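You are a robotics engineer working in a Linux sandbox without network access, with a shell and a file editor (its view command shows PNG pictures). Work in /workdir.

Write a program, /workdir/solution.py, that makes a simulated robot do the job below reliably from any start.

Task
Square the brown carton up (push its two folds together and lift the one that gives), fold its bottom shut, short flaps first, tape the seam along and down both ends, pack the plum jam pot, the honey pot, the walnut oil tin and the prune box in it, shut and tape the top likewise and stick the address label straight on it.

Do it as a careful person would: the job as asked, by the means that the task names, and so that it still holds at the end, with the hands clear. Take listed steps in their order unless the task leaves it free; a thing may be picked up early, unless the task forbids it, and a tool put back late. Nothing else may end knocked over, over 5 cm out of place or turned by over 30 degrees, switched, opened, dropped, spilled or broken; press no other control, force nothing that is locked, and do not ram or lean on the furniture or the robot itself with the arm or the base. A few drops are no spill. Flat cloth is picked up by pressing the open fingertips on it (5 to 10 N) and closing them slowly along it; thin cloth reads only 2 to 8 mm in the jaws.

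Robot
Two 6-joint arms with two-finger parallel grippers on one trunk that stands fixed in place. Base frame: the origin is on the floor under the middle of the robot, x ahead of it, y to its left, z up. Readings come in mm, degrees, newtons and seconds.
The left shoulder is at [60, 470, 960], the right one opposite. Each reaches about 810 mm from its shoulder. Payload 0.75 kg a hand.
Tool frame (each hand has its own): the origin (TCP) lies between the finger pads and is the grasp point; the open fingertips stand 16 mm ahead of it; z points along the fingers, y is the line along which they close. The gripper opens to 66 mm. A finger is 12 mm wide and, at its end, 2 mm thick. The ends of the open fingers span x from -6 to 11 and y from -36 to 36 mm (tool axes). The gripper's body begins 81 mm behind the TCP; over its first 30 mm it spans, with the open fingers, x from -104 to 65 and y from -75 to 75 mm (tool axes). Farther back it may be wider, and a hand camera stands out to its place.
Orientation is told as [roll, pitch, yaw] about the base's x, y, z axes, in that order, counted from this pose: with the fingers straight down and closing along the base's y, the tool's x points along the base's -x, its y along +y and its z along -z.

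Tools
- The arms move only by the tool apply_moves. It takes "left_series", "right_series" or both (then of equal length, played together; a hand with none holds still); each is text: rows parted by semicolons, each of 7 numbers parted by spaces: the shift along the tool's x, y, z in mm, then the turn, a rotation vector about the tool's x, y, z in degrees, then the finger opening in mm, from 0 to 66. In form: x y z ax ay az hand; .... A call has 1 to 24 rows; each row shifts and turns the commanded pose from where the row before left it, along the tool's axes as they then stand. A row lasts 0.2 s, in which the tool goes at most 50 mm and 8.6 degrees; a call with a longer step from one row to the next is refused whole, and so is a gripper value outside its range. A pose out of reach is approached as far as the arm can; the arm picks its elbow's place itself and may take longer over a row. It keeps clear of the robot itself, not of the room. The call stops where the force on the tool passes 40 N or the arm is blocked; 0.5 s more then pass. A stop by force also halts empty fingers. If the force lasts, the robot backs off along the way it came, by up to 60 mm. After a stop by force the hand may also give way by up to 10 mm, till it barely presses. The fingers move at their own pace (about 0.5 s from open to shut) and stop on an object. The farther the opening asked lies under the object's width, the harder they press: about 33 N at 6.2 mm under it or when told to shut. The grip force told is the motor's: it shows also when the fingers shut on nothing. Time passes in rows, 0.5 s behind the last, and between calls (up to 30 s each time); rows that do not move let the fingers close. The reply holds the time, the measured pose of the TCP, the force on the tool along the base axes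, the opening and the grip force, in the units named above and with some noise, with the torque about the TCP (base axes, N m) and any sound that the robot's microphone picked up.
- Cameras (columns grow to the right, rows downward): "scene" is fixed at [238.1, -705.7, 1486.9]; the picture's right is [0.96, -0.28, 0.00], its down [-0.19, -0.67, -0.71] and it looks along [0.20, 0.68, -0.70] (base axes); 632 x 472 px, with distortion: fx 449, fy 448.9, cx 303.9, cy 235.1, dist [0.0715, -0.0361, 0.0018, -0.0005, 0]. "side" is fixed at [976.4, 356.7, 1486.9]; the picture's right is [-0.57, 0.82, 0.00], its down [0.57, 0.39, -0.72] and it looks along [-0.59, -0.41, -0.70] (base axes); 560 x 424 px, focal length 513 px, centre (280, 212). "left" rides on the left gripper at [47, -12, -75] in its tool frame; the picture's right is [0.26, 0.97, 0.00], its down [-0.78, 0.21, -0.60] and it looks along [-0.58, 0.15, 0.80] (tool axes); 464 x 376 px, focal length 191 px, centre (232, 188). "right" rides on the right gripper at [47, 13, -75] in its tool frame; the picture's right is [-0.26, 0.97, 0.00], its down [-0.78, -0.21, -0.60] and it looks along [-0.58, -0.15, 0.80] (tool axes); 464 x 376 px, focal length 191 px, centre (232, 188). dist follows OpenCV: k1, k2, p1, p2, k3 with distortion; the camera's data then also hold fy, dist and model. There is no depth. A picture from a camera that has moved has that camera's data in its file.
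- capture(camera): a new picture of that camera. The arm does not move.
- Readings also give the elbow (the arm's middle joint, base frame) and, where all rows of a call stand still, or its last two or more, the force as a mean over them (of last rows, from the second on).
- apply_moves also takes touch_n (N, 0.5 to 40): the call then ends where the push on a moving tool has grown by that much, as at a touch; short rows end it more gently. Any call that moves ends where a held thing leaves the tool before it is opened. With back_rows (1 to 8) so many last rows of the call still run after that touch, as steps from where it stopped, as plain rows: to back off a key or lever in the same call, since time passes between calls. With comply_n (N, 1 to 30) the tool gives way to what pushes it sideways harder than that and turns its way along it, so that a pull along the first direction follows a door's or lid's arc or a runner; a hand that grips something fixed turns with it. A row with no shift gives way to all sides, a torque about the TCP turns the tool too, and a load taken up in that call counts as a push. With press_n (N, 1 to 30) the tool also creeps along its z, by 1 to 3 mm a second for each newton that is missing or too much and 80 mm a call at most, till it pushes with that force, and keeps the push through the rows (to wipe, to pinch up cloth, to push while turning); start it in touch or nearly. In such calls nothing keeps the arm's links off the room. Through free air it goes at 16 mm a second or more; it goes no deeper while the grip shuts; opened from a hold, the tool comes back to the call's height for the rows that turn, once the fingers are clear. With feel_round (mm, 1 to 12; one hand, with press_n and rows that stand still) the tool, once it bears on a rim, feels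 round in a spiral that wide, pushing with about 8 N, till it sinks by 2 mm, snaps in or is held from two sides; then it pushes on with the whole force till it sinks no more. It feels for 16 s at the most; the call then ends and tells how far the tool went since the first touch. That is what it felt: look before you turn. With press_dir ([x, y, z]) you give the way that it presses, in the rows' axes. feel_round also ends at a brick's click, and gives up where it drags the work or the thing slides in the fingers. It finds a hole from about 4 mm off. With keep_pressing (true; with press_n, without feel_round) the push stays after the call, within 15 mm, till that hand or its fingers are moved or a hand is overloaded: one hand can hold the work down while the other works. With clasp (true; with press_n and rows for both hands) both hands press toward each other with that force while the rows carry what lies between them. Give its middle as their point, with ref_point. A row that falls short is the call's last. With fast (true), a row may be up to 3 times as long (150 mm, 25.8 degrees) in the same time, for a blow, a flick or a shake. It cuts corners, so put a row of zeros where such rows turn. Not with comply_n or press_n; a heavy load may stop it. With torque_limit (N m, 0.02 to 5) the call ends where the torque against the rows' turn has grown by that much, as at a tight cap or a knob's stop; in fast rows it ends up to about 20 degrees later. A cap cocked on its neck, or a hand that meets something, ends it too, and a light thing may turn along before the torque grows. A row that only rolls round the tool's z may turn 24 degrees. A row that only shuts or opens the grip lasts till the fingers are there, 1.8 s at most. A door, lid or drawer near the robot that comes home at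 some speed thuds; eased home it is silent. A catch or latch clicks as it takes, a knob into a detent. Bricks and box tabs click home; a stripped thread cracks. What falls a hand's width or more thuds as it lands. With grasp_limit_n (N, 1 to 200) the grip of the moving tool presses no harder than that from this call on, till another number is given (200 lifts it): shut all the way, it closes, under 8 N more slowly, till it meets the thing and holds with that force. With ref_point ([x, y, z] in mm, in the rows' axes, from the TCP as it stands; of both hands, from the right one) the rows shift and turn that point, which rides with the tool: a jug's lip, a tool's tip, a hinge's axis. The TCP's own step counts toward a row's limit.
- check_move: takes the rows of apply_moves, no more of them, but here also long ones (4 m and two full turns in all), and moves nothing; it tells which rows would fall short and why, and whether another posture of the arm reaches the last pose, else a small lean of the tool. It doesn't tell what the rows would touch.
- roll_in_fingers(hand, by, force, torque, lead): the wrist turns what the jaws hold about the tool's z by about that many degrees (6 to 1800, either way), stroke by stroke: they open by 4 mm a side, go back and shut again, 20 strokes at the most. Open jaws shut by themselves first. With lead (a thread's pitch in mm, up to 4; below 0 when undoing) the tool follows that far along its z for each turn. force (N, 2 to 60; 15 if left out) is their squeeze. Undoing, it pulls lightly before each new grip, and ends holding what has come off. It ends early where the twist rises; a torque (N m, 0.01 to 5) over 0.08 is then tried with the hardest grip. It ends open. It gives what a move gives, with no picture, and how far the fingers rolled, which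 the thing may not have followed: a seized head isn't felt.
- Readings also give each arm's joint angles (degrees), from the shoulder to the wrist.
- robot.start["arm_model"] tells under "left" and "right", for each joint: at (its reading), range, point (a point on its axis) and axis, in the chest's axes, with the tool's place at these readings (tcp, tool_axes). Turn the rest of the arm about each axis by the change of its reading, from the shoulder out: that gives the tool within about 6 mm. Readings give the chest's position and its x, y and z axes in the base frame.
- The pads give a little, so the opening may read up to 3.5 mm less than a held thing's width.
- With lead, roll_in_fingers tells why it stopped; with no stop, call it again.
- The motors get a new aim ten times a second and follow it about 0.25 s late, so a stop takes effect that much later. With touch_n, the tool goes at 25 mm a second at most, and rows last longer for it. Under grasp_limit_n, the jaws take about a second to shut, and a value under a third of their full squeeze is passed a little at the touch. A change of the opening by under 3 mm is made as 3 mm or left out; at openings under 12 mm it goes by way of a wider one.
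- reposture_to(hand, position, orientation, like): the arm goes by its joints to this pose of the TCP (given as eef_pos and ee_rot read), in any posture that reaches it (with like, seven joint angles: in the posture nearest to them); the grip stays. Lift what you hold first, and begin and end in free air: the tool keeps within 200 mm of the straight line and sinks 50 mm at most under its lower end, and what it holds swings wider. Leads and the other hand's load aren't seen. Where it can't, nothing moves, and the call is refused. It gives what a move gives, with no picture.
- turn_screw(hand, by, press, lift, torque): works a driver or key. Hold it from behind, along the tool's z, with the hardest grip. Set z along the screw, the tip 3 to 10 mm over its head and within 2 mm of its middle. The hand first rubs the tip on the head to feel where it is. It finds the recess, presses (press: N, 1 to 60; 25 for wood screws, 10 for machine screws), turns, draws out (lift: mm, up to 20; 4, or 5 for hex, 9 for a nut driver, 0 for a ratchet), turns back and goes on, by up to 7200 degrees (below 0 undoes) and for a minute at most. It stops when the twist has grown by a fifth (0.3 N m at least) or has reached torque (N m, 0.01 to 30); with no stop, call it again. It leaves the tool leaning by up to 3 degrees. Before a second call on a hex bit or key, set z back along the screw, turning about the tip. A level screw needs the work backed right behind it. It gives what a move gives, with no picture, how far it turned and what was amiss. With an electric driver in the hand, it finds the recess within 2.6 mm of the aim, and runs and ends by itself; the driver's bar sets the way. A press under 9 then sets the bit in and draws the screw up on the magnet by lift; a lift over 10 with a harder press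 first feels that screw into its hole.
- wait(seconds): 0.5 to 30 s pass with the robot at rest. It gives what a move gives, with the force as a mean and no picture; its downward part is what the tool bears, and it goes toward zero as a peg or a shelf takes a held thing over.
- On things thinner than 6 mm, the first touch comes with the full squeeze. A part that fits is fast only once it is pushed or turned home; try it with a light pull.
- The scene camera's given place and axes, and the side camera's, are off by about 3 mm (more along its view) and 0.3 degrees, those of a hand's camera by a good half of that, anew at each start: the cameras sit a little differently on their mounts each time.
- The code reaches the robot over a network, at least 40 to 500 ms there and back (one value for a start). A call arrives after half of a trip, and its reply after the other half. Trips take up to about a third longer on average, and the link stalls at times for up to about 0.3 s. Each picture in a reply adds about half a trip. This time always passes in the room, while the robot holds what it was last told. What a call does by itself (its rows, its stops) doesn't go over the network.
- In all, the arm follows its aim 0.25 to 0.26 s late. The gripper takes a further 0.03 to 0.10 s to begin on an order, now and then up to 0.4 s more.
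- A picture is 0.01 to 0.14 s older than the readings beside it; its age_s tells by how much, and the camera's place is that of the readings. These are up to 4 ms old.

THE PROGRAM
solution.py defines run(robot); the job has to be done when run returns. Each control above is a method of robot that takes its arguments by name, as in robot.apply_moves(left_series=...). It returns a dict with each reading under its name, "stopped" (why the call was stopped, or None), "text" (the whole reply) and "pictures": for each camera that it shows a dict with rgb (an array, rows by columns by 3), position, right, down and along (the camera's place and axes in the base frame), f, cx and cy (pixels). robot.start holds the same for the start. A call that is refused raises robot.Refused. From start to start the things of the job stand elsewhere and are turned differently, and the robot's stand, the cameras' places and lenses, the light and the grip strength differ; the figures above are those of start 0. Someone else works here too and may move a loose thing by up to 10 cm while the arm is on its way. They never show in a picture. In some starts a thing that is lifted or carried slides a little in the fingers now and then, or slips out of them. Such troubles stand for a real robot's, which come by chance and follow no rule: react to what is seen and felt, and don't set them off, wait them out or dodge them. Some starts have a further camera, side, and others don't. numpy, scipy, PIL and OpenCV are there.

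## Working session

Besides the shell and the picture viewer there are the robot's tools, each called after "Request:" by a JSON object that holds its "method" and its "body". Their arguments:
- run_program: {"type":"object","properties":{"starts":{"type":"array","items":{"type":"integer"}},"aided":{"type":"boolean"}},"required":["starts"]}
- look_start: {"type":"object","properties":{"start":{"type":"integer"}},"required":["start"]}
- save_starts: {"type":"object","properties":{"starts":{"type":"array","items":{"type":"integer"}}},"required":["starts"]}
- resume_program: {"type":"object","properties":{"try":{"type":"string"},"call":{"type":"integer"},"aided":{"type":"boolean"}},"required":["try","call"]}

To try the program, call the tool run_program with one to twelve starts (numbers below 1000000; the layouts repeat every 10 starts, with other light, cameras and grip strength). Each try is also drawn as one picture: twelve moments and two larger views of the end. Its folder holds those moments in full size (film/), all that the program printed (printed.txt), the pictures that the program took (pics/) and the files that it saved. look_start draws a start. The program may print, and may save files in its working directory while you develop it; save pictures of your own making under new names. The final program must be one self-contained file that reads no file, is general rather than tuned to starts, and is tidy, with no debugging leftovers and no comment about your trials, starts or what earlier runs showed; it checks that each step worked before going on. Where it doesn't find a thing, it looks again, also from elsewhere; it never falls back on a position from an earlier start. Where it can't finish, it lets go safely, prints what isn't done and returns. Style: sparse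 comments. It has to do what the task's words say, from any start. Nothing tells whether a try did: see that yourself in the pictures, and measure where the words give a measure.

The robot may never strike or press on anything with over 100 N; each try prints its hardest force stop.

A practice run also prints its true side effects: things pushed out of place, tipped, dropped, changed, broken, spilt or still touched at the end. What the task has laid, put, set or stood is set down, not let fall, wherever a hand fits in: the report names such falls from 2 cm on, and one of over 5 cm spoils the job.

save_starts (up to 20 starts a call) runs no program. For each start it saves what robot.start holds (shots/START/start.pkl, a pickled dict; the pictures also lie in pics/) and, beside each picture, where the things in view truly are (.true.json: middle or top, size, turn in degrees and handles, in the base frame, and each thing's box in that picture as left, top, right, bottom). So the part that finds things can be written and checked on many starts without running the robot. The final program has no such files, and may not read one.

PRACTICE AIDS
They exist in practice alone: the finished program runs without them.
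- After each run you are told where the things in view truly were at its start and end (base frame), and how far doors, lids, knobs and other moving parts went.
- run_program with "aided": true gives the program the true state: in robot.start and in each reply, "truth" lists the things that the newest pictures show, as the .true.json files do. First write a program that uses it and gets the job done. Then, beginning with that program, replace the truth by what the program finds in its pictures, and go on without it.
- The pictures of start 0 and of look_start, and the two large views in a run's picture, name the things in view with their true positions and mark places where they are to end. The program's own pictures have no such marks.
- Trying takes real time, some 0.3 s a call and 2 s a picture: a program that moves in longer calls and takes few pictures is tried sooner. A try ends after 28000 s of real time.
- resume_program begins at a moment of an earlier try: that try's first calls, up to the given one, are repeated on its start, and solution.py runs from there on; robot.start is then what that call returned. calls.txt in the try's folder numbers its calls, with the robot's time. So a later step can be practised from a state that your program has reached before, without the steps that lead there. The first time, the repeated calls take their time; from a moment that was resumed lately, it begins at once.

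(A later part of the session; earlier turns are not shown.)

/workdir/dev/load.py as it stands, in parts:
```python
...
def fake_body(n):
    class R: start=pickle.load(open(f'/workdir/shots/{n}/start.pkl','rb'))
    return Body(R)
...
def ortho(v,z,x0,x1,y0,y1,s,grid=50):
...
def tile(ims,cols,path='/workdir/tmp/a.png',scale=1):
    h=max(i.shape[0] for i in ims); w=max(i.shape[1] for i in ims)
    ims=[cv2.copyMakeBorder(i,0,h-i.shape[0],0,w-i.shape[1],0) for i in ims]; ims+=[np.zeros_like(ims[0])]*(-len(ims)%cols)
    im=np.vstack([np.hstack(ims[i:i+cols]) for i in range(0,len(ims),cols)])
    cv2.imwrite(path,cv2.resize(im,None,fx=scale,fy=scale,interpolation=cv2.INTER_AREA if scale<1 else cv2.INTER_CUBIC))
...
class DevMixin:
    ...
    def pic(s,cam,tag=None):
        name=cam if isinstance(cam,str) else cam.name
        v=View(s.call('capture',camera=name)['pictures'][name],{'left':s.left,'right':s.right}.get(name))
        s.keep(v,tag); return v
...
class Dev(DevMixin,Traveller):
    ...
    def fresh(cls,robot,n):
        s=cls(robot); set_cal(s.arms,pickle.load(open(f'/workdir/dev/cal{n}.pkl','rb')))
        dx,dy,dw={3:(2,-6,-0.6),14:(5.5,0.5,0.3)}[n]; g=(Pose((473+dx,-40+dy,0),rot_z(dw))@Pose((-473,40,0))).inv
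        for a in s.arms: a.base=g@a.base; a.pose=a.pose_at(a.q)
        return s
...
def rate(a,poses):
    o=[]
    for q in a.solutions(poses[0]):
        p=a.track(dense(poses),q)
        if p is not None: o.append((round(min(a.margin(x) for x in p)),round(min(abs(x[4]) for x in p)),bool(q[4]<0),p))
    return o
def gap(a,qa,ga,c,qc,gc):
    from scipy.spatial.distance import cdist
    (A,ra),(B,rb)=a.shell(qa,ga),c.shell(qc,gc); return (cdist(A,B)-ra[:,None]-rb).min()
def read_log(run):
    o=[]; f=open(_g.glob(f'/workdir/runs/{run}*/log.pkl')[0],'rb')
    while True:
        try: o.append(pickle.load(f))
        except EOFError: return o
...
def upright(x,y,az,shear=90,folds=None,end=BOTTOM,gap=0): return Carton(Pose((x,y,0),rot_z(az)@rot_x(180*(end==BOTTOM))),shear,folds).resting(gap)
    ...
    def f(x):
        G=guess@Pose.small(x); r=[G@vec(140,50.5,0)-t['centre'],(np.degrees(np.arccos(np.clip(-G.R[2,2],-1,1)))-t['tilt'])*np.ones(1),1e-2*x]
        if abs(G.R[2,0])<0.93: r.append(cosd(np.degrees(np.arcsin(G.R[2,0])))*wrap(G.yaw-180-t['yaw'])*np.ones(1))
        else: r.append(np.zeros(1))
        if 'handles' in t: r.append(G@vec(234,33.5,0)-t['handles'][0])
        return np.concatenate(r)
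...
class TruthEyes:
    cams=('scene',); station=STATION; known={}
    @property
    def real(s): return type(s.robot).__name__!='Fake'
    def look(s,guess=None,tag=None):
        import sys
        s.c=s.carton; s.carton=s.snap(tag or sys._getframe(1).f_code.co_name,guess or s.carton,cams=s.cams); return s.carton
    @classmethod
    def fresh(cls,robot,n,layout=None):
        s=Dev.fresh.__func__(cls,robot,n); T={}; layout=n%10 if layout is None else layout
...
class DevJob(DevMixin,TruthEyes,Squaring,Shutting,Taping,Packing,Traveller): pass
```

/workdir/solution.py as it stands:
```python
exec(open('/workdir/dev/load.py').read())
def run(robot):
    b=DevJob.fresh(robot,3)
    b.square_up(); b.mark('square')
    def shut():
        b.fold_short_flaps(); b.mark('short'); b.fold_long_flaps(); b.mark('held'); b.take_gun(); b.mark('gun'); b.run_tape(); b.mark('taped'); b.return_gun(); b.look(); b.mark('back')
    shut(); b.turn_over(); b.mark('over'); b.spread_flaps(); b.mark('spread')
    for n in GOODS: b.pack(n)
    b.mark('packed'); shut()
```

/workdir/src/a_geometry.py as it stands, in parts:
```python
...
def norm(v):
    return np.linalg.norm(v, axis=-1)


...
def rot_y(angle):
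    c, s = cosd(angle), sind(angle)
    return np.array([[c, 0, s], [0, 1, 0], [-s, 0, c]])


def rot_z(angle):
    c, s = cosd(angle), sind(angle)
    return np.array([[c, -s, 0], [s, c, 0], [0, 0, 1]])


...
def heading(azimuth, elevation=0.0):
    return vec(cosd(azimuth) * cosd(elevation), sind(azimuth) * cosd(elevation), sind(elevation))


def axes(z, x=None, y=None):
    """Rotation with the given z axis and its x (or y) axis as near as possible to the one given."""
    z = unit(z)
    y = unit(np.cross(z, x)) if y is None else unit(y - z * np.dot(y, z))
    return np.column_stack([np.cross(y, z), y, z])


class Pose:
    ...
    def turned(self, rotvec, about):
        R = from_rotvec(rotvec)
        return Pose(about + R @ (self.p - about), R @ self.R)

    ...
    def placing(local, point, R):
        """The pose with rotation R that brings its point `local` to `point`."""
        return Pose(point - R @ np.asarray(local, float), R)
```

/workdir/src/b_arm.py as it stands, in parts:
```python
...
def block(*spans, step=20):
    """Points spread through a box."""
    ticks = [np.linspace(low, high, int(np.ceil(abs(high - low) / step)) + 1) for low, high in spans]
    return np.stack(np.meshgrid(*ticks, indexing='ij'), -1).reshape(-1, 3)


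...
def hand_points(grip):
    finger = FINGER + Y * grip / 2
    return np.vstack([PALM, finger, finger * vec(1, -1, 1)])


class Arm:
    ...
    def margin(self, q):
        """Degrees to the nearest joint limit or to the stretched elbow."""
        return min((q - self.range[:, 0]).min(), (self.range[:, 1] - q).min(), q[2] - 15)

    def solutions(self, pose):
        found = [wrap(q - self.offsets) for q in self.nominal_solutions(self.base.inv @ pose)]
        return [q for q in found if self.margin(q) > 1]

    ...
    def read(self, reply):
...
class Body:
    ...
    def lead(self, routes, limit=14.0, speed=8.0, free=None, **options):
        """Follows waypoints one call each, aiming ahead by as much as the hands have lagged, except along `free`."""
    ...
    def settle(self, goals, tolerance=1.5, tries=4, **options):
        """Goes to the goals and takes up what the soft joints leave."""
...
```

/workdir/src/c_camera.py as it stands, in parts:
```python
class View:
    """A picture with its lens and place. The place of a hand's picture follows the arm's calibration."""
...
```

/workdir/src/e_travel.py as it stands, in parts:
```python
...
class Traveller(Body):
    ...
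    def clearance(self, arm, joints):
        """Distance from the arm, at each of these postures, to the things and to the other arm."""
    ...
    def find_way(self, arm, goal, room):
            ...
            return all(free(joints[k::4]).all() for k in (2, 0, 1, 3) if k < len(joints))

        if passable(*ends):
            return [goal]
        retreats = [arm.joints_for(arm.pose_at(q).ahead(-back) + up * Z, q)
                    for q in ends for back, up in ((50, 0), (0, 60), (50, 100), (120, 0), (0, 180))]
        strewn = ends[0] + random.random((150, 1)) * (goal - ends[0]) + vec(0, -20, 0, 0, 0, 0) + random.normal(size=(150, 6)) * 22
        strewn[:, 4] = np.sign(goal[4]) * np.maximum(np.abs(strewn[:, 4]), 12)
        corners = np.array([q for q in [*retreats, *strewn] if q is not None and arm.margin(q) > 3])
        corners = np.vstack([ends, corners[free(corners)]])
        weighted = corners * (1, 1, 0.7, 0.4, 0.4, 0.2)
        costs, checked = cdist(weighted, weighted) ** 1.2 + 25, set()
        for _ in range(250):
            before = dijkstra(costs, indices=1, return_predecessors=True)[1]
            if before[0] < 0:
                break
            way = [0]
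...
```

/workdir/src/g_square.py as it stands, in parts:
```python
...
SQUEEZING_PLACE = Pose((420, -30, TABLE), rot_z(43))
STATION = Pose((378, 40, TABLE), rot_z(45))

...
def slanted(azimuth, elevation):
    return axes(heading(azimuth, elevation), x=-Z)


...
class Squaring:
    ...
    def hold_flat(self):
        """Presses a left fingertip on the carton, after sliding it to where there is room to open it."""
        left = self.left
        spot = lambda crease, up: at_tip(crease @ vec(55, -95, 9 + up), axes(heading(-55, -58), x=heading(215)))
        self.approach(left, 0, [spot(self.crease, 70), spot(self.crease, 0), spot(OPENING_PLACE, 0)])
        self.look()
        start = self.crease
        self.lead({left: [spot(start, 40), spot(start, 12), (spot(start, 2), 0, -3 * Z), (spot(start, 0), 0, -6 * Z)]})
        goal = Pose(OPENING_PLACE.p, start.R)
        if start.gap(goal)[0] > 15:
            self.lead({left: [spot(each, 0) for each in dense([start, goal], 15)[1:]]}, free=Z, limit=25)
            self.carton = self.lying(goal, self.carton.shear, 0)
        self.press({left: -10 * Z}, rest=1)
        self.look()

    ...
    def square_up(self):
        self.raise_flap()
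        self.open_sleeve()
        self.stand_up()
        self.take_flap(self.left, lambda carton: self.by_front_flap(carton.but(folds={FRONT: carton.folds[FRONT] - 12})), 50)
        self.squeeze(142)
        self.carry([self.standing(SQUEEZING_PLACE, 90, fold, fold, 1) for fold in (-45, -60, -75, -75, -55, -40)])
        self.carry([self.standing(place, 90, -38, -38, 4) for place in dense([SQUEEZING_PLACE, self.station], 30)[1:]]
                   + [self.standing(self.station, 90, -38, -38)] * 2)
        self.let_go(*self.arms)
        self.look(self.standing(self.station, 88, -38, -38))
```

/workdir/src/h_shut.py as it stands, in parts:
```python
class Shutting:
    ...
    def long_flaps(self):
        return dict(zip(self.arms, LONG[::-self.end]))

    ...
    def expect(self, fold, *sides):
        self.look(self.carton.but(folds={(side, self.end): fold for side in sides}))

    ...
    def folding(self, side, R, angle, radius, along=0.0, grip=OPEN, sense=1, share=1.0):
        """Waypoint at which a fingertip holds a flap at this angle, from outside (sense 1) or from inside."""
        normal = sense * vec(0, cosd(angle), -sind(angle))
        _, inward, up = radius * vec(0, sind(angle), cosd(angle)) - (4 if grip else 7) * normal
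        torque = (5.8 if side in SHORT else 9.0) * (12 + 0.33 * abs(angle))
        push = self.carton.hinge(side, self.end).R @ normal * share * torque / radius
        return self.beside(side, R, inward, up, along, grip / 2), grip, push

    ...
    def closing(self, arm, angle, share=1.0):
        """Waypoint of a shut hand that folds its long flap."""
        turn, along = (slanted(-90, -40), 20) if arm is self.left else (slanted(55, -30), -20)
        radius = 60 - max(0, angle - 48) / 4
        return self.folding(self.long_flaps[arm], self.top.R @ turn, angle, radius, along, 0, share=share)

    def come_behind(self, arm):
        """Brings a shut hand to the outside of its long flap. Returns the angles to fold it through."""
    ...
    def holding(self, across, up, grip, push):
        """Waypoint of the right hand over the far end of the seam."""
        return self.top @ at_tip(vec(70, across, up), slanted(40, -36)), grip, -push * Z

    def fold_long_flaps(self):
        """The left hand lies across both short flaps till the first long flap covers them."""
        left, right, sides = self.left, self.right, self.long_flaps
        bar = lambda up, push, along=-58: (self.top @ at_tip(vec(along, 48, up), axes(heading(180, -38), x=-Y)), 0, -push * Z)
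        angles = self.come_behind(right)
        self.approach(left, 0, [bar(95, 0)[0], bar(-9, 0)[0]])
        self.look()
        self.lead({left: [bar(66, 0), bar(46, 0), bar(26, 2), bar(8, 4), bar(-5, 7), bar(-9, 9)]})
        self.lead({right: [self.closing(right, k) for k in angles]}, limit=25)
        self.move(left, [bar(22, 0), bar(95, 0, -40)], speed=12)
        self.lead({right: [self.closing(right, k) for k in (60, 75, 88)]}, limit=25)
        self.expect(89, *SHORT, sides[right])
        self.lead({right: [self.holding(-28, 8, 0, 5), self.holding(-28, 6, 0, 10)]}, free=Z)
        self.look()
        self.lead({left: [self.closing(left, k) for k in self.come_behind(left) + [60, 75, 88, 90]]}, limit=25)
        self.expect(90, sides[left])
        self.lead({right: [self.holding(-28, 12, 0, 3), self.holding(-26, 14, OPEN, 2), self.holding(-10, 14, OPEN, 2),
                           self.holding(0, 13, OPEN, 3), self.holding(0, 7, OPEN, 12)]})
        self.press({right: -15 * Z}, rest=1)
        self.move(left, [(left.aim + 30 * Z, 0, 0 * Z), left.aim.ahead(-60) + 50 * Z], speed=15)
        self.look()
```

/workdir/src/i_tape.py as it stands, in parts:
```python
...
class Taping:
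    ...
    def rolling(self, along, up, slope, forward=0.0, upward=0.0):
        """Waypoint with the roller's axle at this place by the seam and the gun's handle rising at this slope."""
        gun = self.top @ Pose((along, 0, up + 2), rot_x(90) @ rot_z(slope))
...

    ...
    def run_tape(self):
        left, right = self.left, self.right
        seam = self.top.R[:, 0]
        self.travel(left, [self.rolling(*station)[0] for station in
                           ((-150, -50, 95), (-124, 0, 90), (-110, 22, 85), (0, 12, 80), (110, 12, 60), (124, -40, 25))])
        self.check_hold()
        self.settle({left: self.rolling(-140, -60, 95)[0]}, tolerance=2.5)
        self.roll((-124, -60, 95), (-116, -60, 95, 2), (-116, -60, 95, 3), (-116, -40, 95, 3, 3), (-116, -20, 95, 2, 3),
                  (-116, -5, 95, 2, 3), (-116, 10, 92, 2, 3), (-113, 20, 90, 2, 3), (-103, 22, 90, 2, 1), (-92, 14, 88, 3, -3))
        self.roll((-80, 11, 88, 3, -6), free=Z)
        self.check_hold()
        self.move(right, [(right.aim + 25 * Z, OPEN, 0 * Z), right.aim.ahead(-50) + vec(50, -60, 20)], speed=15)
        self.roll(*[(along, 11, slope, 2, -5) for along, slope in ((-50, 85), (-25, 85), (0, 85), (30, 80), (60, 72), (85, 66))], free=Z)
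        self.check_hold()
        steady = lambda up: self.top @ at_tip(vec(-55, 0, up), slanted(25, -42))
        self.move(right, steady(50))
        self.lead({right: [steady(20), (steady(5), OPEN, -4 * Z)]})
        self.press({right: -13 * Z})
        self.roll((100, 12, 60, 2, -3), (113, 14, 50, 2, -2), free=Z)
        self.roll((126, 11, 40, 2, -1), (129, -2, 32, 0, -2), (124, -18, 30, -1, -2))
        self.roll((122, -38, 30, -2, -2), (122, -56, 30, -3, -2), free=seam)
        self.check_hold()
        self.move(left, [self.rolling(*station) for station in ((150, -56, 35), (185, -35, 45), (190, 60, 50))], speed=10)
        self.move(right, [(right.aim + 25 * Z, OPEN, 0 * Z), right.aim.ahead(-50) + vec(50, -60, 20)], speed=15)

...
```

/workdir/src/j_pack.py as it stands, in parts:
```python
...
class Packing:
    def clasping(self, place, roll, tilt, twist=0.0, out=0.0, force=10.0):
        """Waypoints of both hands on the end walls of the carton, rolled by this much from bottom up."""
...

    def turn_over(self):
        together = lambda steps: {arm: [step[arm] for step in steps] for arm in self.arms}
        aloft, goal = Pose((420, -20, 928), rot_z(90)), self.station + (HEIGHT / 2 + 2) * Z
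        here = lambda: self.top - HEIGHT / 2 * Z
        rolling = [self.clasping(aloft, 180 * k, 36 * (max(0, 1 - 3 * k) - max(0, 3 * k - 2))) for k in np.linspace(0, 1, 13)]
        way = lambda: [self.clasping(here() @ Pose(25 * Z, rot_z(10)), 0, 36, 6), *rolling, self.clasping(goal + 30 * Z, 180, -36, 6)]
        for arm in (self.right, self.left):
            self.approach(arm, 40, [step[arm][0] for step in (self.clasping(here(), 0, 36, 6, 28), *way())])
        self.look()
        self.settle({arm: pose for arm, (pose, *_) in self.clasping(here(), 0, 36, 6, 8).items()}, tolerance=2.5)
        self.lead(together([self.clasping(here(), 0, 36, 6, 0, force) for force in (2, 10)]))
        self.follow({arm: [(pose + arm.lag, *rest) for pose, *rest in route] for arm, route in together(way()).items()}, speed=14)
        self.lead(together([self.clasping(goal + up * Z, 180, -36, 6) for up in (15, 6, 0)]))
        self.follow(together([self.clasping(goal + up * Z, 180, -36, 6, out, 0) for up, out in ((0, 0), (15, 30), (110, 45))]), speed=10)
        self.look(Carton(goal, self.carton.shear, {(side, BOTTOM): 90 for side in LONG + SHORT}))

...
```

```bash
cd /workdir; for s in catch_flap fold_long_flaps run_tape return_gun turn_over; do echo $s; STEP=$s python dev/dry.py 3 2>&1 | grep line | awk '{q=($3<50||$4<50||$5<8||$6<8||$7<12||$8<12||$9<25||$10<15||$11<15); if(q) print}'; done
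```

```text
catch_flap
   line 81   52  106    9   32   38   48   22   77   42 [477.5 -60.  751. ] [381.4 -92.  785.7]
   line 81   52  105    9   33   38   47   11   77   51 [477.5 -60.  751. ] [390.2 -92.  792.1]
   line 81   52  105    9   33   38   47    5   77   59 [477.5 -60.  751. ] [398.5 -92.  796.7]
   line 81   52  104    9   33   38   46    6   77   66 [477.5 -60.  751. ] [404.5 -92.  801.1]
   line 81   52  104    9   34   38   46    7   77   69 [477.5 -60.  751. ] [407.2 -92.  803.1]
   line 81   52  104    9   34   38   46    7   77   69 [477.5 -60.  751. ] [407.2 -92.  803.1]
fold_long_flaps
   line 113   72   70   19   30   86   38   15   77   77 [ 315.8   45.7 1012. ] [447.3  69.7 925. ]
   line 113   72   70   19   30   86   38   14   77   77 [ 315.8   45.7 1012. ] [447.3  69.7 923. ]
   line 117  115   69   59   31   15   36   20   77   77 [346.5  46.9 924. ] [427.5  89.5 930. ]
   line 117  115   69   59   30   15   36   18   77   77 [346.5  46.9 924. ] [427.5  89.5 924. ]
   line 119  115   69   59   30   15   36   18   77   77 [346.5  46.9 924. ] [427.5  89.5 924. ]
   line 109   84   91   28   36   69   50   24   77   77 [303.   32.9 834. ] [391.7   1.7 888.3]
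   line 113   80   73   26   24   79   34   15   77   77 [315.8  45.7 938. ] [447.3  69.7 851. ]
   line 113   80   73   26   24   79   34   14   77   77 [315.8  45.7 938. ] [447.3  69.7 849. ]
   line 117  118   72   40   24   17   32   22   68   77 [342.8  43.2 850. ] [427.5  89.5 856. ]
   line 117  118   72   40   24   17   31   20   68   77 [342.8  43.2 850. ] [427.5  89.5 850. ]
   line 119  118   72   40   24   17   31   20   68   77 [342.8  43.2 850. ] [427.5  89.5 850. ]
run_tape
   line 36   70   69   55   30   58   36   21   77   77 [ 306.2  -40.4 1100.7] [427.5  89.5 924. ]
   line 49   47  107   31   54   85   14  204   77   77 [ 575.6  229.  1130.4] [339.1   1.1 922. ]
   line 50   47  113   31   65   85   27  254   77   77 [ 575.6  229.  1130.4] [376.4 -93.8 975.5]
   line 30   42   72   27   24   57   31  189   77   77 [ 502.9  133.3 1357.9] [427.5  89.5 850. ]
   line 30   75   72   41   24   50   31   58   11   77 [ 242.2 -104.4  961. ] [427.5  89.5 850. ]
   line 33   78   72   41   24   48   31   58   11   77 [249.3 -97.3 951. ] [427.5  89.5 850. ]
   line 36   83   72   54   24   45   31   21   77   77 [ 306.2  -40.4 1026.7] [427.5  89.5 850. ]
   line 42   92  109   58   51   47   11   79   77   77 [ 469.5  122.9 1024.6] [339.1   1.1 893. ]
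   line 43   92  110   58   47   47   10   80   77   77 [ 469.5  122.9 1024.6] [339.1   1.1 863. ]
   line 43   92  111   58   45   47   10   76   77   77 [ 469.5  122.9 1024.6] [339.1   1.1 848. ]
   line 44   92  111   58   45   47   10   76   77   77 [ 469.5  122.9 1024.6] [339.1   1.1 848. ]
   line 45   89  111   55   45   53   10  103   77   77 [ 492.5  145.9 1020.6] [339.1   1.1 848. ]
   line 45   84  111   48   45   62   10  119   77   77 [ 521.1  174.5 1010.4] [339.1   1.1 848. ]
   line 46   79  111   40   45   71   10  134   77   77 [548.  201.4 990.7] [339.1   1.1 848. ]
   line 46   75  111   33   45   76   10  139   77   77 [562.7 216.1 961.3] [339.1   1.1 848. ]
   line 46   76  111   30   45   76   10  134   77   77 [562.  215.4 940.8] [339.1   1.1 848. ]
   line 47   77  111   29   45   75   10  135   77   77 [560.6 214.  920.8] [339.1   1.1 848. ]
   line 47   78  111   27   45   75   10  140   77   77 [560.6 214.  902.8] [339.1   1.1 848. ]
   line 49   64  111   41   45   76   10  204   77   77 [ 575.6  229.  1056.4] [339.1   1.1 848. ]
return_gun
   line 57   49  113   17   65   71   27  263   33   77 [646.9 240.6 883.1] [376.4 -93.8 975.5]
   line 58   52  113   12   65   66   27  285   13   77 [646.9 240.6 823.1] [376.4 -93.8 975.5]
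   line 58   51  113    9   65   64   27  300    3   77 [646.9 240.6 793.1] [376.4 -93.8 975.5]
   line 58   51  113    7   65   64   27  308    0   77 [646.9 240.6 777.1] [376.4 -93.8 975.5]
   line 58   50  113    6   65   63   27  313    0   77 [646.9 240.6 769.1] [376.4 -93.8 975.5]
   line 59   50  113    5   65   63   27  317    0   77 [646.9 240.6 763.1] [376.4 -93.8 975.5]
   line 60   50  113    5   65   63   27  317    0   77 [646.9 240.6 763.1] [376.4 -93.8 975.5]
   line 57   49  119   17   59   71   21  253   33   77 [646.9 240.6 883.1] [376.4 -93.8 901.5]
   line 58   52  119   12   59   66   21  259   13   77 [646.9 240.6 823.1] [376.4 -93.8 901.5]
   line 58   51  119    9   59   64   21  267    3   77 [646.9 240.6 793.1] [376.4 -93.8 901.5]
   line 58   51  119    7   59   64   21  273    0   77 [646.9 240.6 777.1] [376.4 -93.8 901.5]
   line 58   50  119    6   59   63   21  276    0   77 [646.9 240.6 769.1] [376.4 -93.8 901.5]
   line 59   50  119    5   59   63   21  278    0   77 [646.9 240.6 763.1] [376.4 -93.8 901.5]
   line 60   50  119    5   59   63   21  278    0   77 [646.9 240.6 763.1] [376.4 -93.8 901.5]
turn_over
   line 21   58  136   16   42   68   27  476   77    1 [638.4 284.5 833.1] [268.8 -69.2 851.5]
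   line 21   58  136   16   42   68   27  478   77    1 [638.4 284.5 833.1] [268.8 -69.2 851.5]
   line 21   55  136   21   42   73   27  479   77    1 [638.4 284.5 893.1] [268.8 -69.2 851.5]
   line 21   49  136   12   42   98   27  282   77    1 [487.2 149.2 851.5] [268.8 -69.2 851.5]
   line 23   53  132   14   46   95   25  242   77   12 [473.1 135.1 851.5] [282.9 -55.1 851.5]
   line 25   53  130   12   48   94   27  226   77    2 [467.4 129.4 837.5] [288.6 -49.4 837.5]
   line 25   53  130   12   48   94   27  226   77    2 [467.4 129.4 837.5] [288.6 -49.4 837.5]
   line 25   53  130   12   48   94   27  226   77    2 [467.4 129.4 837.5] [288.6 -49.4 837.5]
   line 26   53  130   11   48   93   29  226   77    0 [467.4 129.4 822.5] [288.6 -49.4 822.5]
   line 26   53  130   10   46   92   31  226   77    0 [467.4 129.4 813.5] [288.6 -49.4 813.5]
   line 26   52  130    9   45   92   32  226   77    0 [467.4 129.4 807.5] [288.6 -49.4 807.5]
   line 27   36  136   12   36  107   20  316   77   67 [499.2 161.2 917.5] [256.8 -81.2 917.5]
```

```bash
cd /workdir; python - <<'E'
exec(open('/workdir/dev/load.py').read())
for n,t,st,arms in read_log('064'):
    if 619<n<640: print(n,st,arms[0][0].round(),arms[0][1].round(),arms[0][2].round())
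b=DevJob(type('R',(),dict(start=pickle.load(open('/workdir/shots/3/start.pkl','rb')))))
S=((-140,-60,95),(-116,-60,95),(-116,10,92),(-103,22,90),(0,11,85),(85,11,66),(124,-18,30),(122,-56,30),(185,-35,45),(190,60,50))
for end,sts in ((BOTTOM,((378,40,45),(385,35,45),(392,35,48))),(TOP,((378,40,45),(399,18,58),(398,28,54),(395,35,52),(390,35,50)))):
  for x,y,az in sts:
    b.carton=upright(x,y,az,end=end,folds={(s,BOTTOM):90 for s in LONG+SHORT} if end==TOP else {})
    for g in (40,50):
        b.hold=Pose((183,33.5,-3),rot_y(-g)@rot_z(180))
        print(end,x,y,az,g,[round(max([q[2] for q in b.left.solutions(b.rolling(*s)[0])],default=0)) for s in S])
E
```

```text
620 False [13. 56. 66. 48. 42. 61.] [13. 56. 66. 48. 42. 61.] [ 1. -0. -1.]
621 False [10. 29. 72. 34. 60. 79.] [10. 28. 71. 34. 60. 79.] [  6.  -1. -12.]
622 False [32. 26. 49. 14. 40. 92.] [32. 26. 48. 13. 41. 94.] [ 6. -4. -9.]
623 False [72. 16. 44.  1. 53. 50.] [72. 15. 46.  1. 52. 51.] [ 2. -7. -8.]
624 False [ 86.  38.  42. -40.  79.  52.] [ 86.  38.  43. -40.  79.  53.] [ -2.  22. -11.]
625 False [ 79.  53.  31. -38.  72.  49.] [ 79.  53.  32. -38.  72.  49.] [-5. 24. -7.]
628 True [ 79.  53.  40. -42.  67.  52.] [ 79.  46.  50. -49.  59.  61.] [-5. 24. -6.]
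629 False [ 79.  53.  40. -42.  67.  52.] [ 79.  53.  40. -42.  67.  52.] [-4. 24. -6.]
630 True [ 79.  52.  40. -42.  66.  53.] [ 79.  46.  50. -49.  59.  61.] [-0. -3. -0.]
631 False [ 79.  52.  40. -42.  66.  53.] [ 79.  52.  40. -42.  66.  53.] [ 0. -2. -0.]
632 True [ 79.  52.  44. -43.  64.  53.] [ 78.  43.  56. -50.  56.  62.] [-4. 22. -4.]
633 False [ 79.  52.  44. -43.  64.  53.] [ 79.  52.  44. -43.  64.  53.] [-3. 22. -3.]
634 True [ 79.  51.  46. -44.  63.  55.] [ 78.  43.  56. -50.  56.  62.] [-4. 22. -4.]
635 False [ 79.  51.  45. -44.  63.  55.] [ 79.  51.  46. -44.  63.  55.] [-5. 23. -4.]
636 False [ 71.  28.  68. -42.  51.  56.] [ 72.  28.  69. -42.  50.  57.] [  5. -20.  -1.]
639 False [ 71.  27.  69. -42.  50.  55.] [ 72.  28.  69. -42.  50.  57.] [  2. -14.  -4.]
-1 378 40 45 40 [77, 81, 72, 73, 88, 89, 82, 85, 77, 63]
-1 378 40 45 50 [65, 70, 59, 60, 77, 78, 70, 74, 64, 44]
-1 385 35 45 40 [75, 79, 70, 71, 86, 87, 80, 83, 75, 60]
-1 385 35 45 50 [63, 68, 56, 57, 74, 76, 67, 71, 61, 40]
-1 392 35 48 40 [70, 75, 65, 67, 84, 88, 84, 87, 79, 65]
-1 392 35 48 50 [57, 63, 50, 52, 73, 77, 72, 76, 66, 47]
1 378 40 45 40 [85, 89, 84, 86, 99, 100, 87, 88, 84, 76]
1 378 40 45 50 [76, 81, 74, 76, 90, 91, 75, 77, 72, 63]
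1 399 18 58 40 [54, 62, 57, 62, 88, 104, 105, 106, 103, 95]
1 399 18 58 50 [39, 50, 42, 48, 79, 95, 97, 98, 94, 84]
1 398 28 54 40 [66, 73, 68, 71, 92, 102, 99, 100, 96, 88]
1 398 28 54 50 [55, 62, 55, 59, 83, 93, 89, 90, 86, 77]
1 395 35 52 40 [73, 78, 73, 76, 95, 102, 96, 97, 93, 85]
1 395 35 52 50 [62, 68, 62, 65, 85, 93, 86, 87, 83, 73]
1 390 35 50 40 [76, 81, 76, 78, 96, 102, 93, 94, 90, 83]
1 390 35 50 50 [66, 71, 65, 68, 87, 92, 83, 84, 80, 71]
```

```bash
cd /workdir; python - <<'E'
exec(open('/workdir/dev/load.py').read())
b=DevJob(type('R',(),dict(start=pickle.load(open('/workdir/shots/3/start.pkl','rb'))))); L,R=b.arms
res={}
for end,(x,y,az) in ((BOTTOM,(378,40,45)),(TOP,(395,35,52))):
    b.carton=upright(x,y,az,end=end,folds={(s,BOTTOM):90 for s in LONG+SHORT} if end==TOP else {})
    Rs=[(R.solutions(w[0])[0],w[1]) for w in (b.holding(-28,6,0,0),b.holding(-28,14,66,0),b.holding(0,13,66,0),b.holding(0,6,66,0))]
    side=b.long_flaps[L]
    for u in (-60,-40,-20,0,20,40,60,80,95):
        for hd in (-110,-90,-70,-50):
            for el in (-28,-40,-55):
                ps=[b.folding(side,b.top.R@slanted(hd,el),k,60-max(0,k-48)/4,-u,0)[0] for k in (-40,0,45,90)]
                o=rate(L,ps)
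                if not o: g=-99; m=(0,0,0)
                else:
                    oo=max(o,key=lambda o:min(o[0],o[1])); q=oo[3][-1]; g=min(gap(L,q,0,R,qr,gr) for qr,gr in Rs); m=(oo[0],oo[1],round(min(x[2] for x in oo[3])))
                res.setdefault((u,hd,el),[]).append((round(g),*m))
for k,v in sorted(res.items(),key=lambda kv:-min(min(x[0],x[1]*2,x[2]*2) for x in kv[1]))[:25]: print(k,v)
E
```

```text
(95, -110, -28) [(39, 39, 30, 123), (39, 33, 31, 126)]
(-60, -50, -28) [(38, 42, 64, 96), (38, 27, 67, 86)]
(-60, -70, -28) [(37, 51, 44, 111), (37, 36, 49, 104)]
(-60, -90, -28) [(35, 38, 23, 121), (35, 41, 33, 116)]
(-60, -50, -40) [(35, 44, 60, 92), (35, 31, 61, 85)]
(-60, -70, -40) [(34, 52, 40, 105), (34, 39, 42, 100)]
(95, -110, -40) [(37, 46, 25, 115), (37, 39, 17, 120)]
(-60, -90, -40) [(32, 49, 18, 113), (32, 44, 23, 110)]
(-40, -50, -28) [(30, 44, 62, 99), (30, 29, 65, 90)]
(-60, -50, -55) [(29, 45, 61, 84), (29, 33, 59, 80)]
(-40, -90, -28) [(29, 33, 21, 123), (29, 43, 32, 118)]
(-40, -90, -40) [(29, 47, 16, 114), (29, 45, 21, 112)]
(-40, -70, -28) [(29, 49, 42, 114), (29, 37, 48, 107)]
(-60, -70, -55) [(28, 51, 45, 94), (28, 39, 42, 92)]
(-40, -70, -40) [(28, 54, 37, 107), (28, 40, 40, 103)]
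(95, -70, -28) [(28, 37, 26, 124), (28, 37, 37, 122)]
(95, -70, -40) [(26, 45, 21, 116), (26, 42, 27, 117)]
(-40, -50, -40) [(25, 46, 58, 95), (25, 33, 59, 89)]
(95, -110, -55) [(25, 57, 35, 103), (25, 49, 19, 110)]
(-40, -110, -28) [(29, 14, 12, 124), (29, 38, 24, 122)]
(80, -110, -28) [(24, 38, 28, 124), (24, 32, 30, 126)]
(80, -110, -40) [(23, 45, 23, 116), (23, 39, 15, 120)]
(-40, -70, -55) [(22, 52, 43, 96), (22, 41, 40, 95)]
(95, -70, -55) [(21, 56, 33, 104), (21, 48, 26, 107)]
(-60, -110, -28) [(33, 38, 10, 123), (33, 39, 23, 120)]
```

```bash
cd /workdir; python - <<'E'
exec(open('/workdir/dev/load.py').read())
ims=[]
for n in (0,3,5,6,7,8,9,15,16):
    s=pickle.load(open(f'shots/{n}/start.pkl','rb')); v=View(s['pictures']['scene' if n not in (5,15) else 'side' if 'side' in s['pictures'] else 'scene'])
    im=ortho(v,793,580,820,20,420,1.2,50); cv2.putText(im,str(n),(30,60),0,1,(255,255,255)); ims.append(im)
tile(ims,3)
E
```

```text
(no output)
```

View /workdir/tmp/a.png

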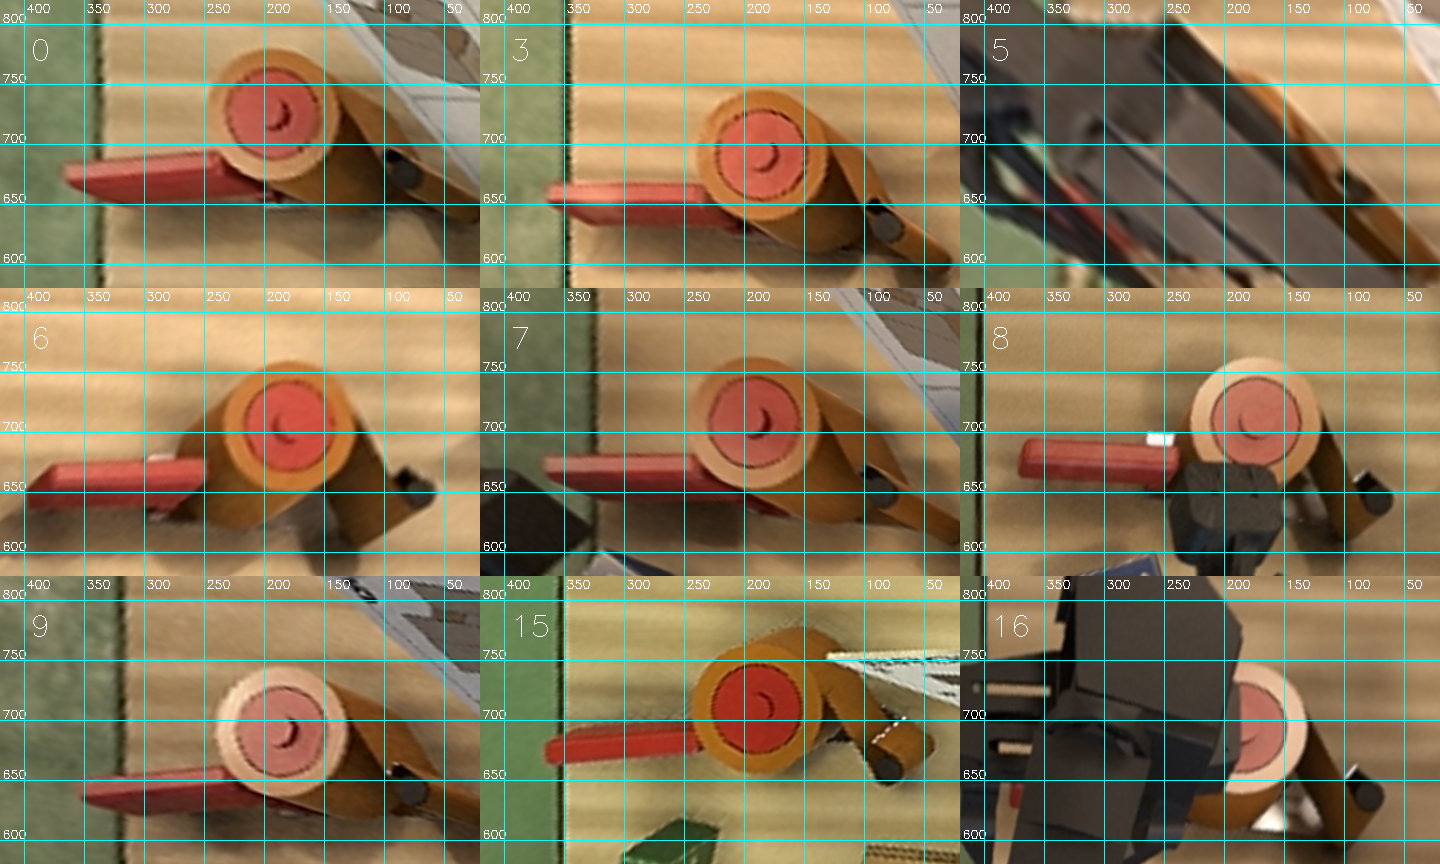

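```bash
cd /workdir; python - <<'E'
def sub(path,*pairs):
    s=open(path).read()
    for a,b in pairs:
        assert a in s,(path,a)
        s=s.replace(a,b)
    open(path,'w').write(s)
open('/workdir/dev/sub.py','w').write('''def sub(path,*pairs):
    path='/workdir/'+path; s=open(path).read()
    for a,b in pairs:
        assert a in s,(path,a)
        s=s.replace(a,b)
    open(path,'w').write(s)
''')
sub('src/g_square.py',("STATION = Pose((378, 40, TABLE), rot_z(45))","STATIONS = {BOTTOM: Pose((378, 40, TABLE), rot_z(45)), TOP: Pose((395, 35, TABLE), rot_z(52))}"),
 ("self.station","STATIONS[BOTTOM]"),("vec(55, -95, 9 + up), axes(heading(-55, -58), x=heading(215))","vec(62, -68, 9 + up), axes(heading(-60, -57), x=heading(210))"))
sub('src/j_pack.py',("self.station","STATIONS[TOP]"),
 ("[step[arm][0] for step in (self.clasping(here(), 0, 36, 6, 28), *way())]","[step[arm][0] for step in (self.clasping(here() + 45 * Z, 0, 36, 6, 24), *way())]"),
 ("        self.settle({arm: pose for","        self.lead(together([self.clasping(here() + 15 * Z, 0, 36, 6, 16, 0)]), speed=15)\n        self.settle({arm: pose for"),
 ("((0, 0), (15, 30), (110, 45))","((0, 0), (15, 22), (70, 28))"))
sub('src/h_shut.py',("(slanted(-90, -40), 20)","(slanted(-70, -32), 40)"),
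("""        self.lead({right: [self.closing(right, k) for k in (60, 75, 88)]}, limit=25)
        self.expect(89, *SHORT, sides[right])
        self.lead({right: [self.holding(-28, 8, 0, 5), self.holding(-28, 6, 0, 10)]}, free=Z)
        self.look()
        self.lead({left: [self.closing(left, k) for k in self.come_behind(left) + [60, 75, 88, 90]]}, limit=25)
        self.expect(90, sides[left])
        self.lead({right: [self.holding(-28, 12, 0, 3), self.holding(-26, 14, OPEN, 2), self.holding(-10, 14, OPEN, 2),
                           self.holding(0, 13, OPEN, 3), self.holding(0, 7, OPEN, 12)]})
""","""        self.lead({right: [self.closing(right, k) for k in (60, 75, 88)] + [self.closing(right, 90, 1.5)]}, limit=25)
        self.expect(90, *SHORT, sides[right])
        self.lead({left: [self.closing(left, k) for k in self.come_behind(left) + [60, 75, 88]] + [self.closing(left, 90, 1.5)]},
                  limit=25)
        self.expect(90, sides[left])
        self.lead({right: [self.holding(-28, 13, 0, 3), self.holding(-26, 14, OPEN, 3), self.holding(-10, 14, OPEN, 3),
                           self.holding(0, 13, OPEN, 3), self.holding(0, 7, OPEN, 12)]})
"""))
sub('src/e_travel.py',("if q is not None and arm.margin(q) > 3]","if q is not None and arm.margin(q) > 3 and q[2] > 52]"))
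sub('src/i_tape.py',("((150, -56, 35), (185, -35, 45), (190, 60, 50))","((150, -56, 35), (185, -35, 42), (180, 50, 42))"),("slanted(25, -42)","slanted(15, -42)"))
sub('dev/load.py',("cams=('scene',); station=STATION; known","cams=('scene',); known"))
E
python dev/dry.py 3 2>&1 | tail -60; for l in 0 5 6 7 8 9 1 2 4; do sed "s/fresh(robot,3)/fresh(robot,3,$l)/" solution.py > tmp/s.py; echo layout $l; SOL=/workdir/tmp/s.py python dev/dry.py 3 2>&1 | grep -E "Failure|take_gun|return_gun|pack|hold_flat|catch|dry ok" ; done
```

```text
step               calls  q2 L,R  margin   |q4|   gap  furniture
open_sleeve         31    73   79   14   37   12   17   27    4   77 <<
run_tape            37    49   69   33   30   12    8   21   52   77 <<
return_gun           9    49  116    5   62   63   18  270    0   77 <<
turn_over           17    48  116   13   42   68   15  226   77    5 <<
pack                70    50   61   15   35   34   58    1   77   77 <<
mark                 1    51   61   28   35   82   58    7   77   77 <<
run_tape            37    57   64   32   19   12   10   21   28   77 <<
return_gun           8    49  118    5   58   63   20  245    0   77 <<
dry ok 473 calls
layout 0
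return_gun           8    44  116    2   62   61   18  300    0   77 <<
pack                72    50   61   15   35   33   58    1   77   77 <<
return_gun           8    44  118    2   58   61   20  273    0   77 <<
dry ok 474 calls
layout 5
take_gun             6    40   69    1   30   48   36  146   44   77 <<
    b.fold_short_flaps(); b.mark('short'); b.fold_long_flaps(); b.mark('held'); b.take_gun(); b.mark('gun'); b.run_tape(); b.mark('taped'); b.return_gun(); b.look(); b.mark('back')
  File "/workdir/src/i_tape.py", line 57, in return_gun
    raise Failure(f'the {arm.name} arm finds no way to {np.round(poses[0].p)}')
<run_path>.Failure: the left arm finds no way to [678. 257. 892.]
layout 6
take_gun             6    40   69    1   30   48   36  146   44   77 <<
    b.fold_short_flaps(); b.mark('short'); b.fold_long_flaps(); b.mark('held'); b.take_gun(); b.mark('gun'); b.run_tape(); b.mark('taped'); b.return_gun(); b.look(); b.mark('back')
  File "/workdir/src/i_tape.py", line 57, in return_gun
    raise Failure(f'the {arm.name} arm finds no way to {np.round(poses[0].p)}')
<run_path>.Failure: the left arm finds no way to [678. 257. 892.]
layout 7
hold_flat           10    41   52    3   21   35  105  120   77   77 <<
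take_gun             6    40   69    1   30   48   36  146   44   77 <<
    b.fold_short_flaps(); b.mark('short'); b.fold_long_flaps(); b.mark('held'); b.take_gun(); b.mark('gun'); b.run_tape(); b.mark('taped'); b.return_gun(); b.look(); b.mark('back')
  File "/workdir/src/i_tape.py", line 57, in return_gun
    raise Failure(f'the {arm.name} arm finds no way to {np.round(poses[0].p)}')
<run_path>.Failure: the left arm finds no way to [678. 257. 892.]
layout 8
take_gun             6    40   69    1   30   48   36  146   44   77 <<
    b.fold_short_flaps(); b.mark('short'); b.fold_long_flaps(); b.mark('held'); b.take_gun(); b.mark('gun'); b.run_tape(); b.mark('taped'); b.return_gun(); b.look(); b.mark('back')
  File "/workdir/src/i_tape.py", line 57, in return_gun
    raise Failure(f'the {arm.name} arm finds no way to {np.round(poses[0].p)}')
<run_path>.Failure: the left arm finds no way to [678. 257. 892.]
layout 9
take_gun             6    40   69    1   30   48   36  146   44   77 <<
    b.fold_short_flaps(); b.mark('short'); b.fold_long_flaps(); b.mark('held'); b.take_gun(); b.mark('gun'); b.run_tape(); b.mark('taped'); b.return_gun(); b.look(); b.mark('back')
  File "/workdir/src/i_tape.py", line 57, in return_gun
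    raise Failure(f'the {arm.name} arm finds no way to {np.round(poses[0].p)}')
<run_path>.Failure: the left arm finds no way to [678. 257. 892.]
layout 1
take_gun             6    40   69    1   30   48   36  146   44   77 <<
    b.fold_short_flaps(); b.mark('short'); b.fold_long_flaps(); b.mark('held'); b.take_gun(); b.mark('gun'); b.run_tape(); b.mark('taped'); b.return_gun(); b.look(); b.mark('back')
  File "/workdir/src/i_tape.py", line 57, in return_gun
    raise Failure(f'the {arm.name} arm finds no way to {np.round(poses[0].p)}')
<run_path>.Failure: the left arm finds no way to [678. 257. 892.]
layout 2
return_gun           9    49  116    5   62   63   18  270    0   77 <<
pack                71    50   61   15   35   44   58    1   77   77 <<
return_gun           8    49  118    5   58   63   20  245    0   77 <<
dry ok 474 calls
layout 4
return_gun           9    49  116    5   62   63   18  270    0   77 <<
pack                71    50   61   15   35   35   58    1   77   77 <<
return_gun           8    49  118    5   58   63   20  245    0   77 <<
dry ok 474 calls
```

```bash
cd /workdir; python - <<'E'
exec(open('/workdir/dev/load.py').read())
rb=type('R',(),dict(start=pickle.load(open('/workdir/shots/3/start.pkl','rb'))))
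hub={0:(724,195,5),5:(710,190,5),6:(703,182,0),7:(708,193,0),8:(708,175,-3),9:(690,187,4)}
for lay in range(10):
    b=DevJob.fresh(rb,3,lay); L=b.left; L.grip=50; b.right.aim_q=b.right.solutions(Pose((300,-400,1050),DOWN))[0]
    x,y,w=hub.get(lay,(692,186,0)); G=Pose.placing(vec(103,60.5,0),vec(x-5,y-12,769),rot_z(w)@np.column_stack([Y,X,-Z]))
    b.things={k:v for k,v in b.things.items() if k in GOODS}; o=[]
    import builtins
    F=FURNITURE[:]; FURNITURE[:]=[]
    for g in (36,26):
      for lean in (8,14,20,26):
        P=G@Pose((182,33.5,2),rot_y(-g)@rot_z(180)); P=P.turned(-lean*G.R[:,0],P.p)
        q=L.solutions(P); o.append('   --   ' if not q else f'{q[0][1]:.0f},{q[0][2]:.0f},{b.clearance(L,q[:1])[0]:.0f}')
    FURNITURE[:]=F
    print(lay,G.p[:2].round(),' '.join(f'{s:9s}' for s in o))
E
```

```text
0 [668.  75.]    --        --     65,46,96  62,54,92     --        --     64,45,91  61,54,84 
1 [626.  71.]    --     65,46,19  61,55,11  59,62,1      --     64,45,16  60,55,7   57,63,3  
2 [626.  71.]    --     65,46,9   61,55,4   59,62,0      --     64,45,9   60,55,3   57,63,0  
3 [626.  71.]    --     65,46,37  61,55,28  59,62,22     --     64,45,36  60,55,26  57,63,18 
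4 [626.  71.]    --     65,46,20  61,55,16  59,62,15     --     64,45,21  60,55,16  57,63,13 
5 [654.  70.]    --     66,45,7   62,54,0   59,61,0      --     65,42,3   61,52,1   58,60,0  
6 [638.  67.]    --        --     64,48,39  61,56,31     --     68,36,56  63,49,48  59,57,41 
7 [642.  78.]    --        --     65,46,4   62,55,0      --        --     63,47,14  60,56,4  
8 [637.  63.]    --        --        --     65,48,3      --        --     67,39,14  63,50,4  
9 [632.  68.] 65,45,25  61,54,20  58,61,11  56,67,1   65,41,24  60,52,16  57,60,9   54,67,4  
```

```bash
cd /workdir; python - <<'E'
exec(open('/workdir/dev/load.py').read())
rb=type('R',(),dict(start=pickle.load(open('/workdir/shots/3/start.pkl','rb'))))
hub={0:(724,195,5),5:(710,190,5),6:(703,182,0),7:(708,193,0),8:(708,175,-3),9:(690,187,4)}
PALM[:]=np.where((PALM[:,2:]>-81)&(np.abs(PALM[:,1:2])>30),PALM*vec(1,1,0)-81*Z,PALM)
for lay in range(10):
    b=DevJob.fresh(rb,3,lay); L=b.left; L.grip=44
    x,y,w=hub.get(lay,(692,186,0)); G=Pose.placing(vec(103,60.5,0),vec(x-5,y-12,769),rot_z(w)@np.column_stack([Y,X,-Z]))
    o=[]; pts=np.vstack([hand_points(44),block((-25,25),(-75,75),(-81,-81),step=8)])
    for g in (22,29,36,43):
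      for lean in (0,4,8,12,16,20,24):
       for yaw in (0,6,12,18):
        P=G@Pose((182,33.5,-2),rot_y(-g)@rot_z(180)); P=P.turned(-lean*G.R[:,0],P.p).turned(yaw*Z,P.p)
        q=L.solutions(P)
        if not q or q[0][1]>66 or q[0][2]<44: continue
        W=P@pts; d={n:norm(np.maximum(np.abs(f.inv@W)-h,0)) for n in GOODS for f,h in b.things[n]}; n=min(d,key=lambda n:d[n].min())
        o.append((round(d[n].min()),g,lean,yaw,round(q[0][1]),round(q[0][2]),n[:4],pts[d[n].argmin()].round().tolist()))
    print(lay); 
    for yaw in (0,12): print('    ',max([x for x in o if x[3]==yaw],default=None))
E
```

```text
0
     (99, 43, 24, 0, 65, 51, 'plum', [25.0, 75.0, -81.0])
     (99, 43, 12, 12, 65, 49, 'plum', [25.0, 75.0, -81.0])
1
     (23, 43, 16, 0, 65, 48, 'waln', [11.0, 75.0, -81.0])
     (20, 22, 12, 12, 61, 48, 'waln', [-25.0, 75.0, -81.0])
2
     (12, 36, 16, 0, 63, 49, 'plum', [30.0, 48.0, -44.0])
     (14, 29, 8, 12, 63, 46, 'plum', [-30.0, 48.0, -44.0])
3
     (38, 36, 16, 0, 63, 49, 'prun', [-25.0, 75.0, -81.0])
     (45, 43, 4, 12, 66, 46, 'prun', [-25.0, 75.0, -81.0])
4
     (24, 29, 16, 0, 62, 49, 'waln', [30.0, 48.0, -44.0])
     (30, 22, 12, 12, 61, 48, 'waln', [0.0, 48.0, -44.0])
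5
     (14, 22, 16, 0, 63, 44, 'waln', [-25.0, 75.0, -81.0])
     (11, 36, 8, 12, 63, 48, 'waln', [-30.0, 48.0, -64.0])
6
     (49, 29, 20, 0, 63, 49, 'prun', [-25.0, 75.0, -81.0])
     (39, 22, 16, 12, 62, 47, 'prun', [-110.0, 30.0, -95.0])
7
     (25, 22, 20, 0, 63, 47, 'prun', [-30.0, 48.0, -54.0])
     (29, 22, 16, 12, 62, 46, 'prun', [-30.0, 48.0, -54.0])
8
     (15, 22, 24, 0, 63, 47, 'prun', [0.0, 48.0, -44.0])
     (16, 36, 16, 12, 65, 46, 'prun', [0.0, 48.0, -44.0])
9
     (34, 43, 8, 0, 66, 46, 'waln', [0.0, 48.0, -44.0])
     (32, 43, 0, 12, 64, 50, 'waln', [-11.0, 75.0, -81.0])
```

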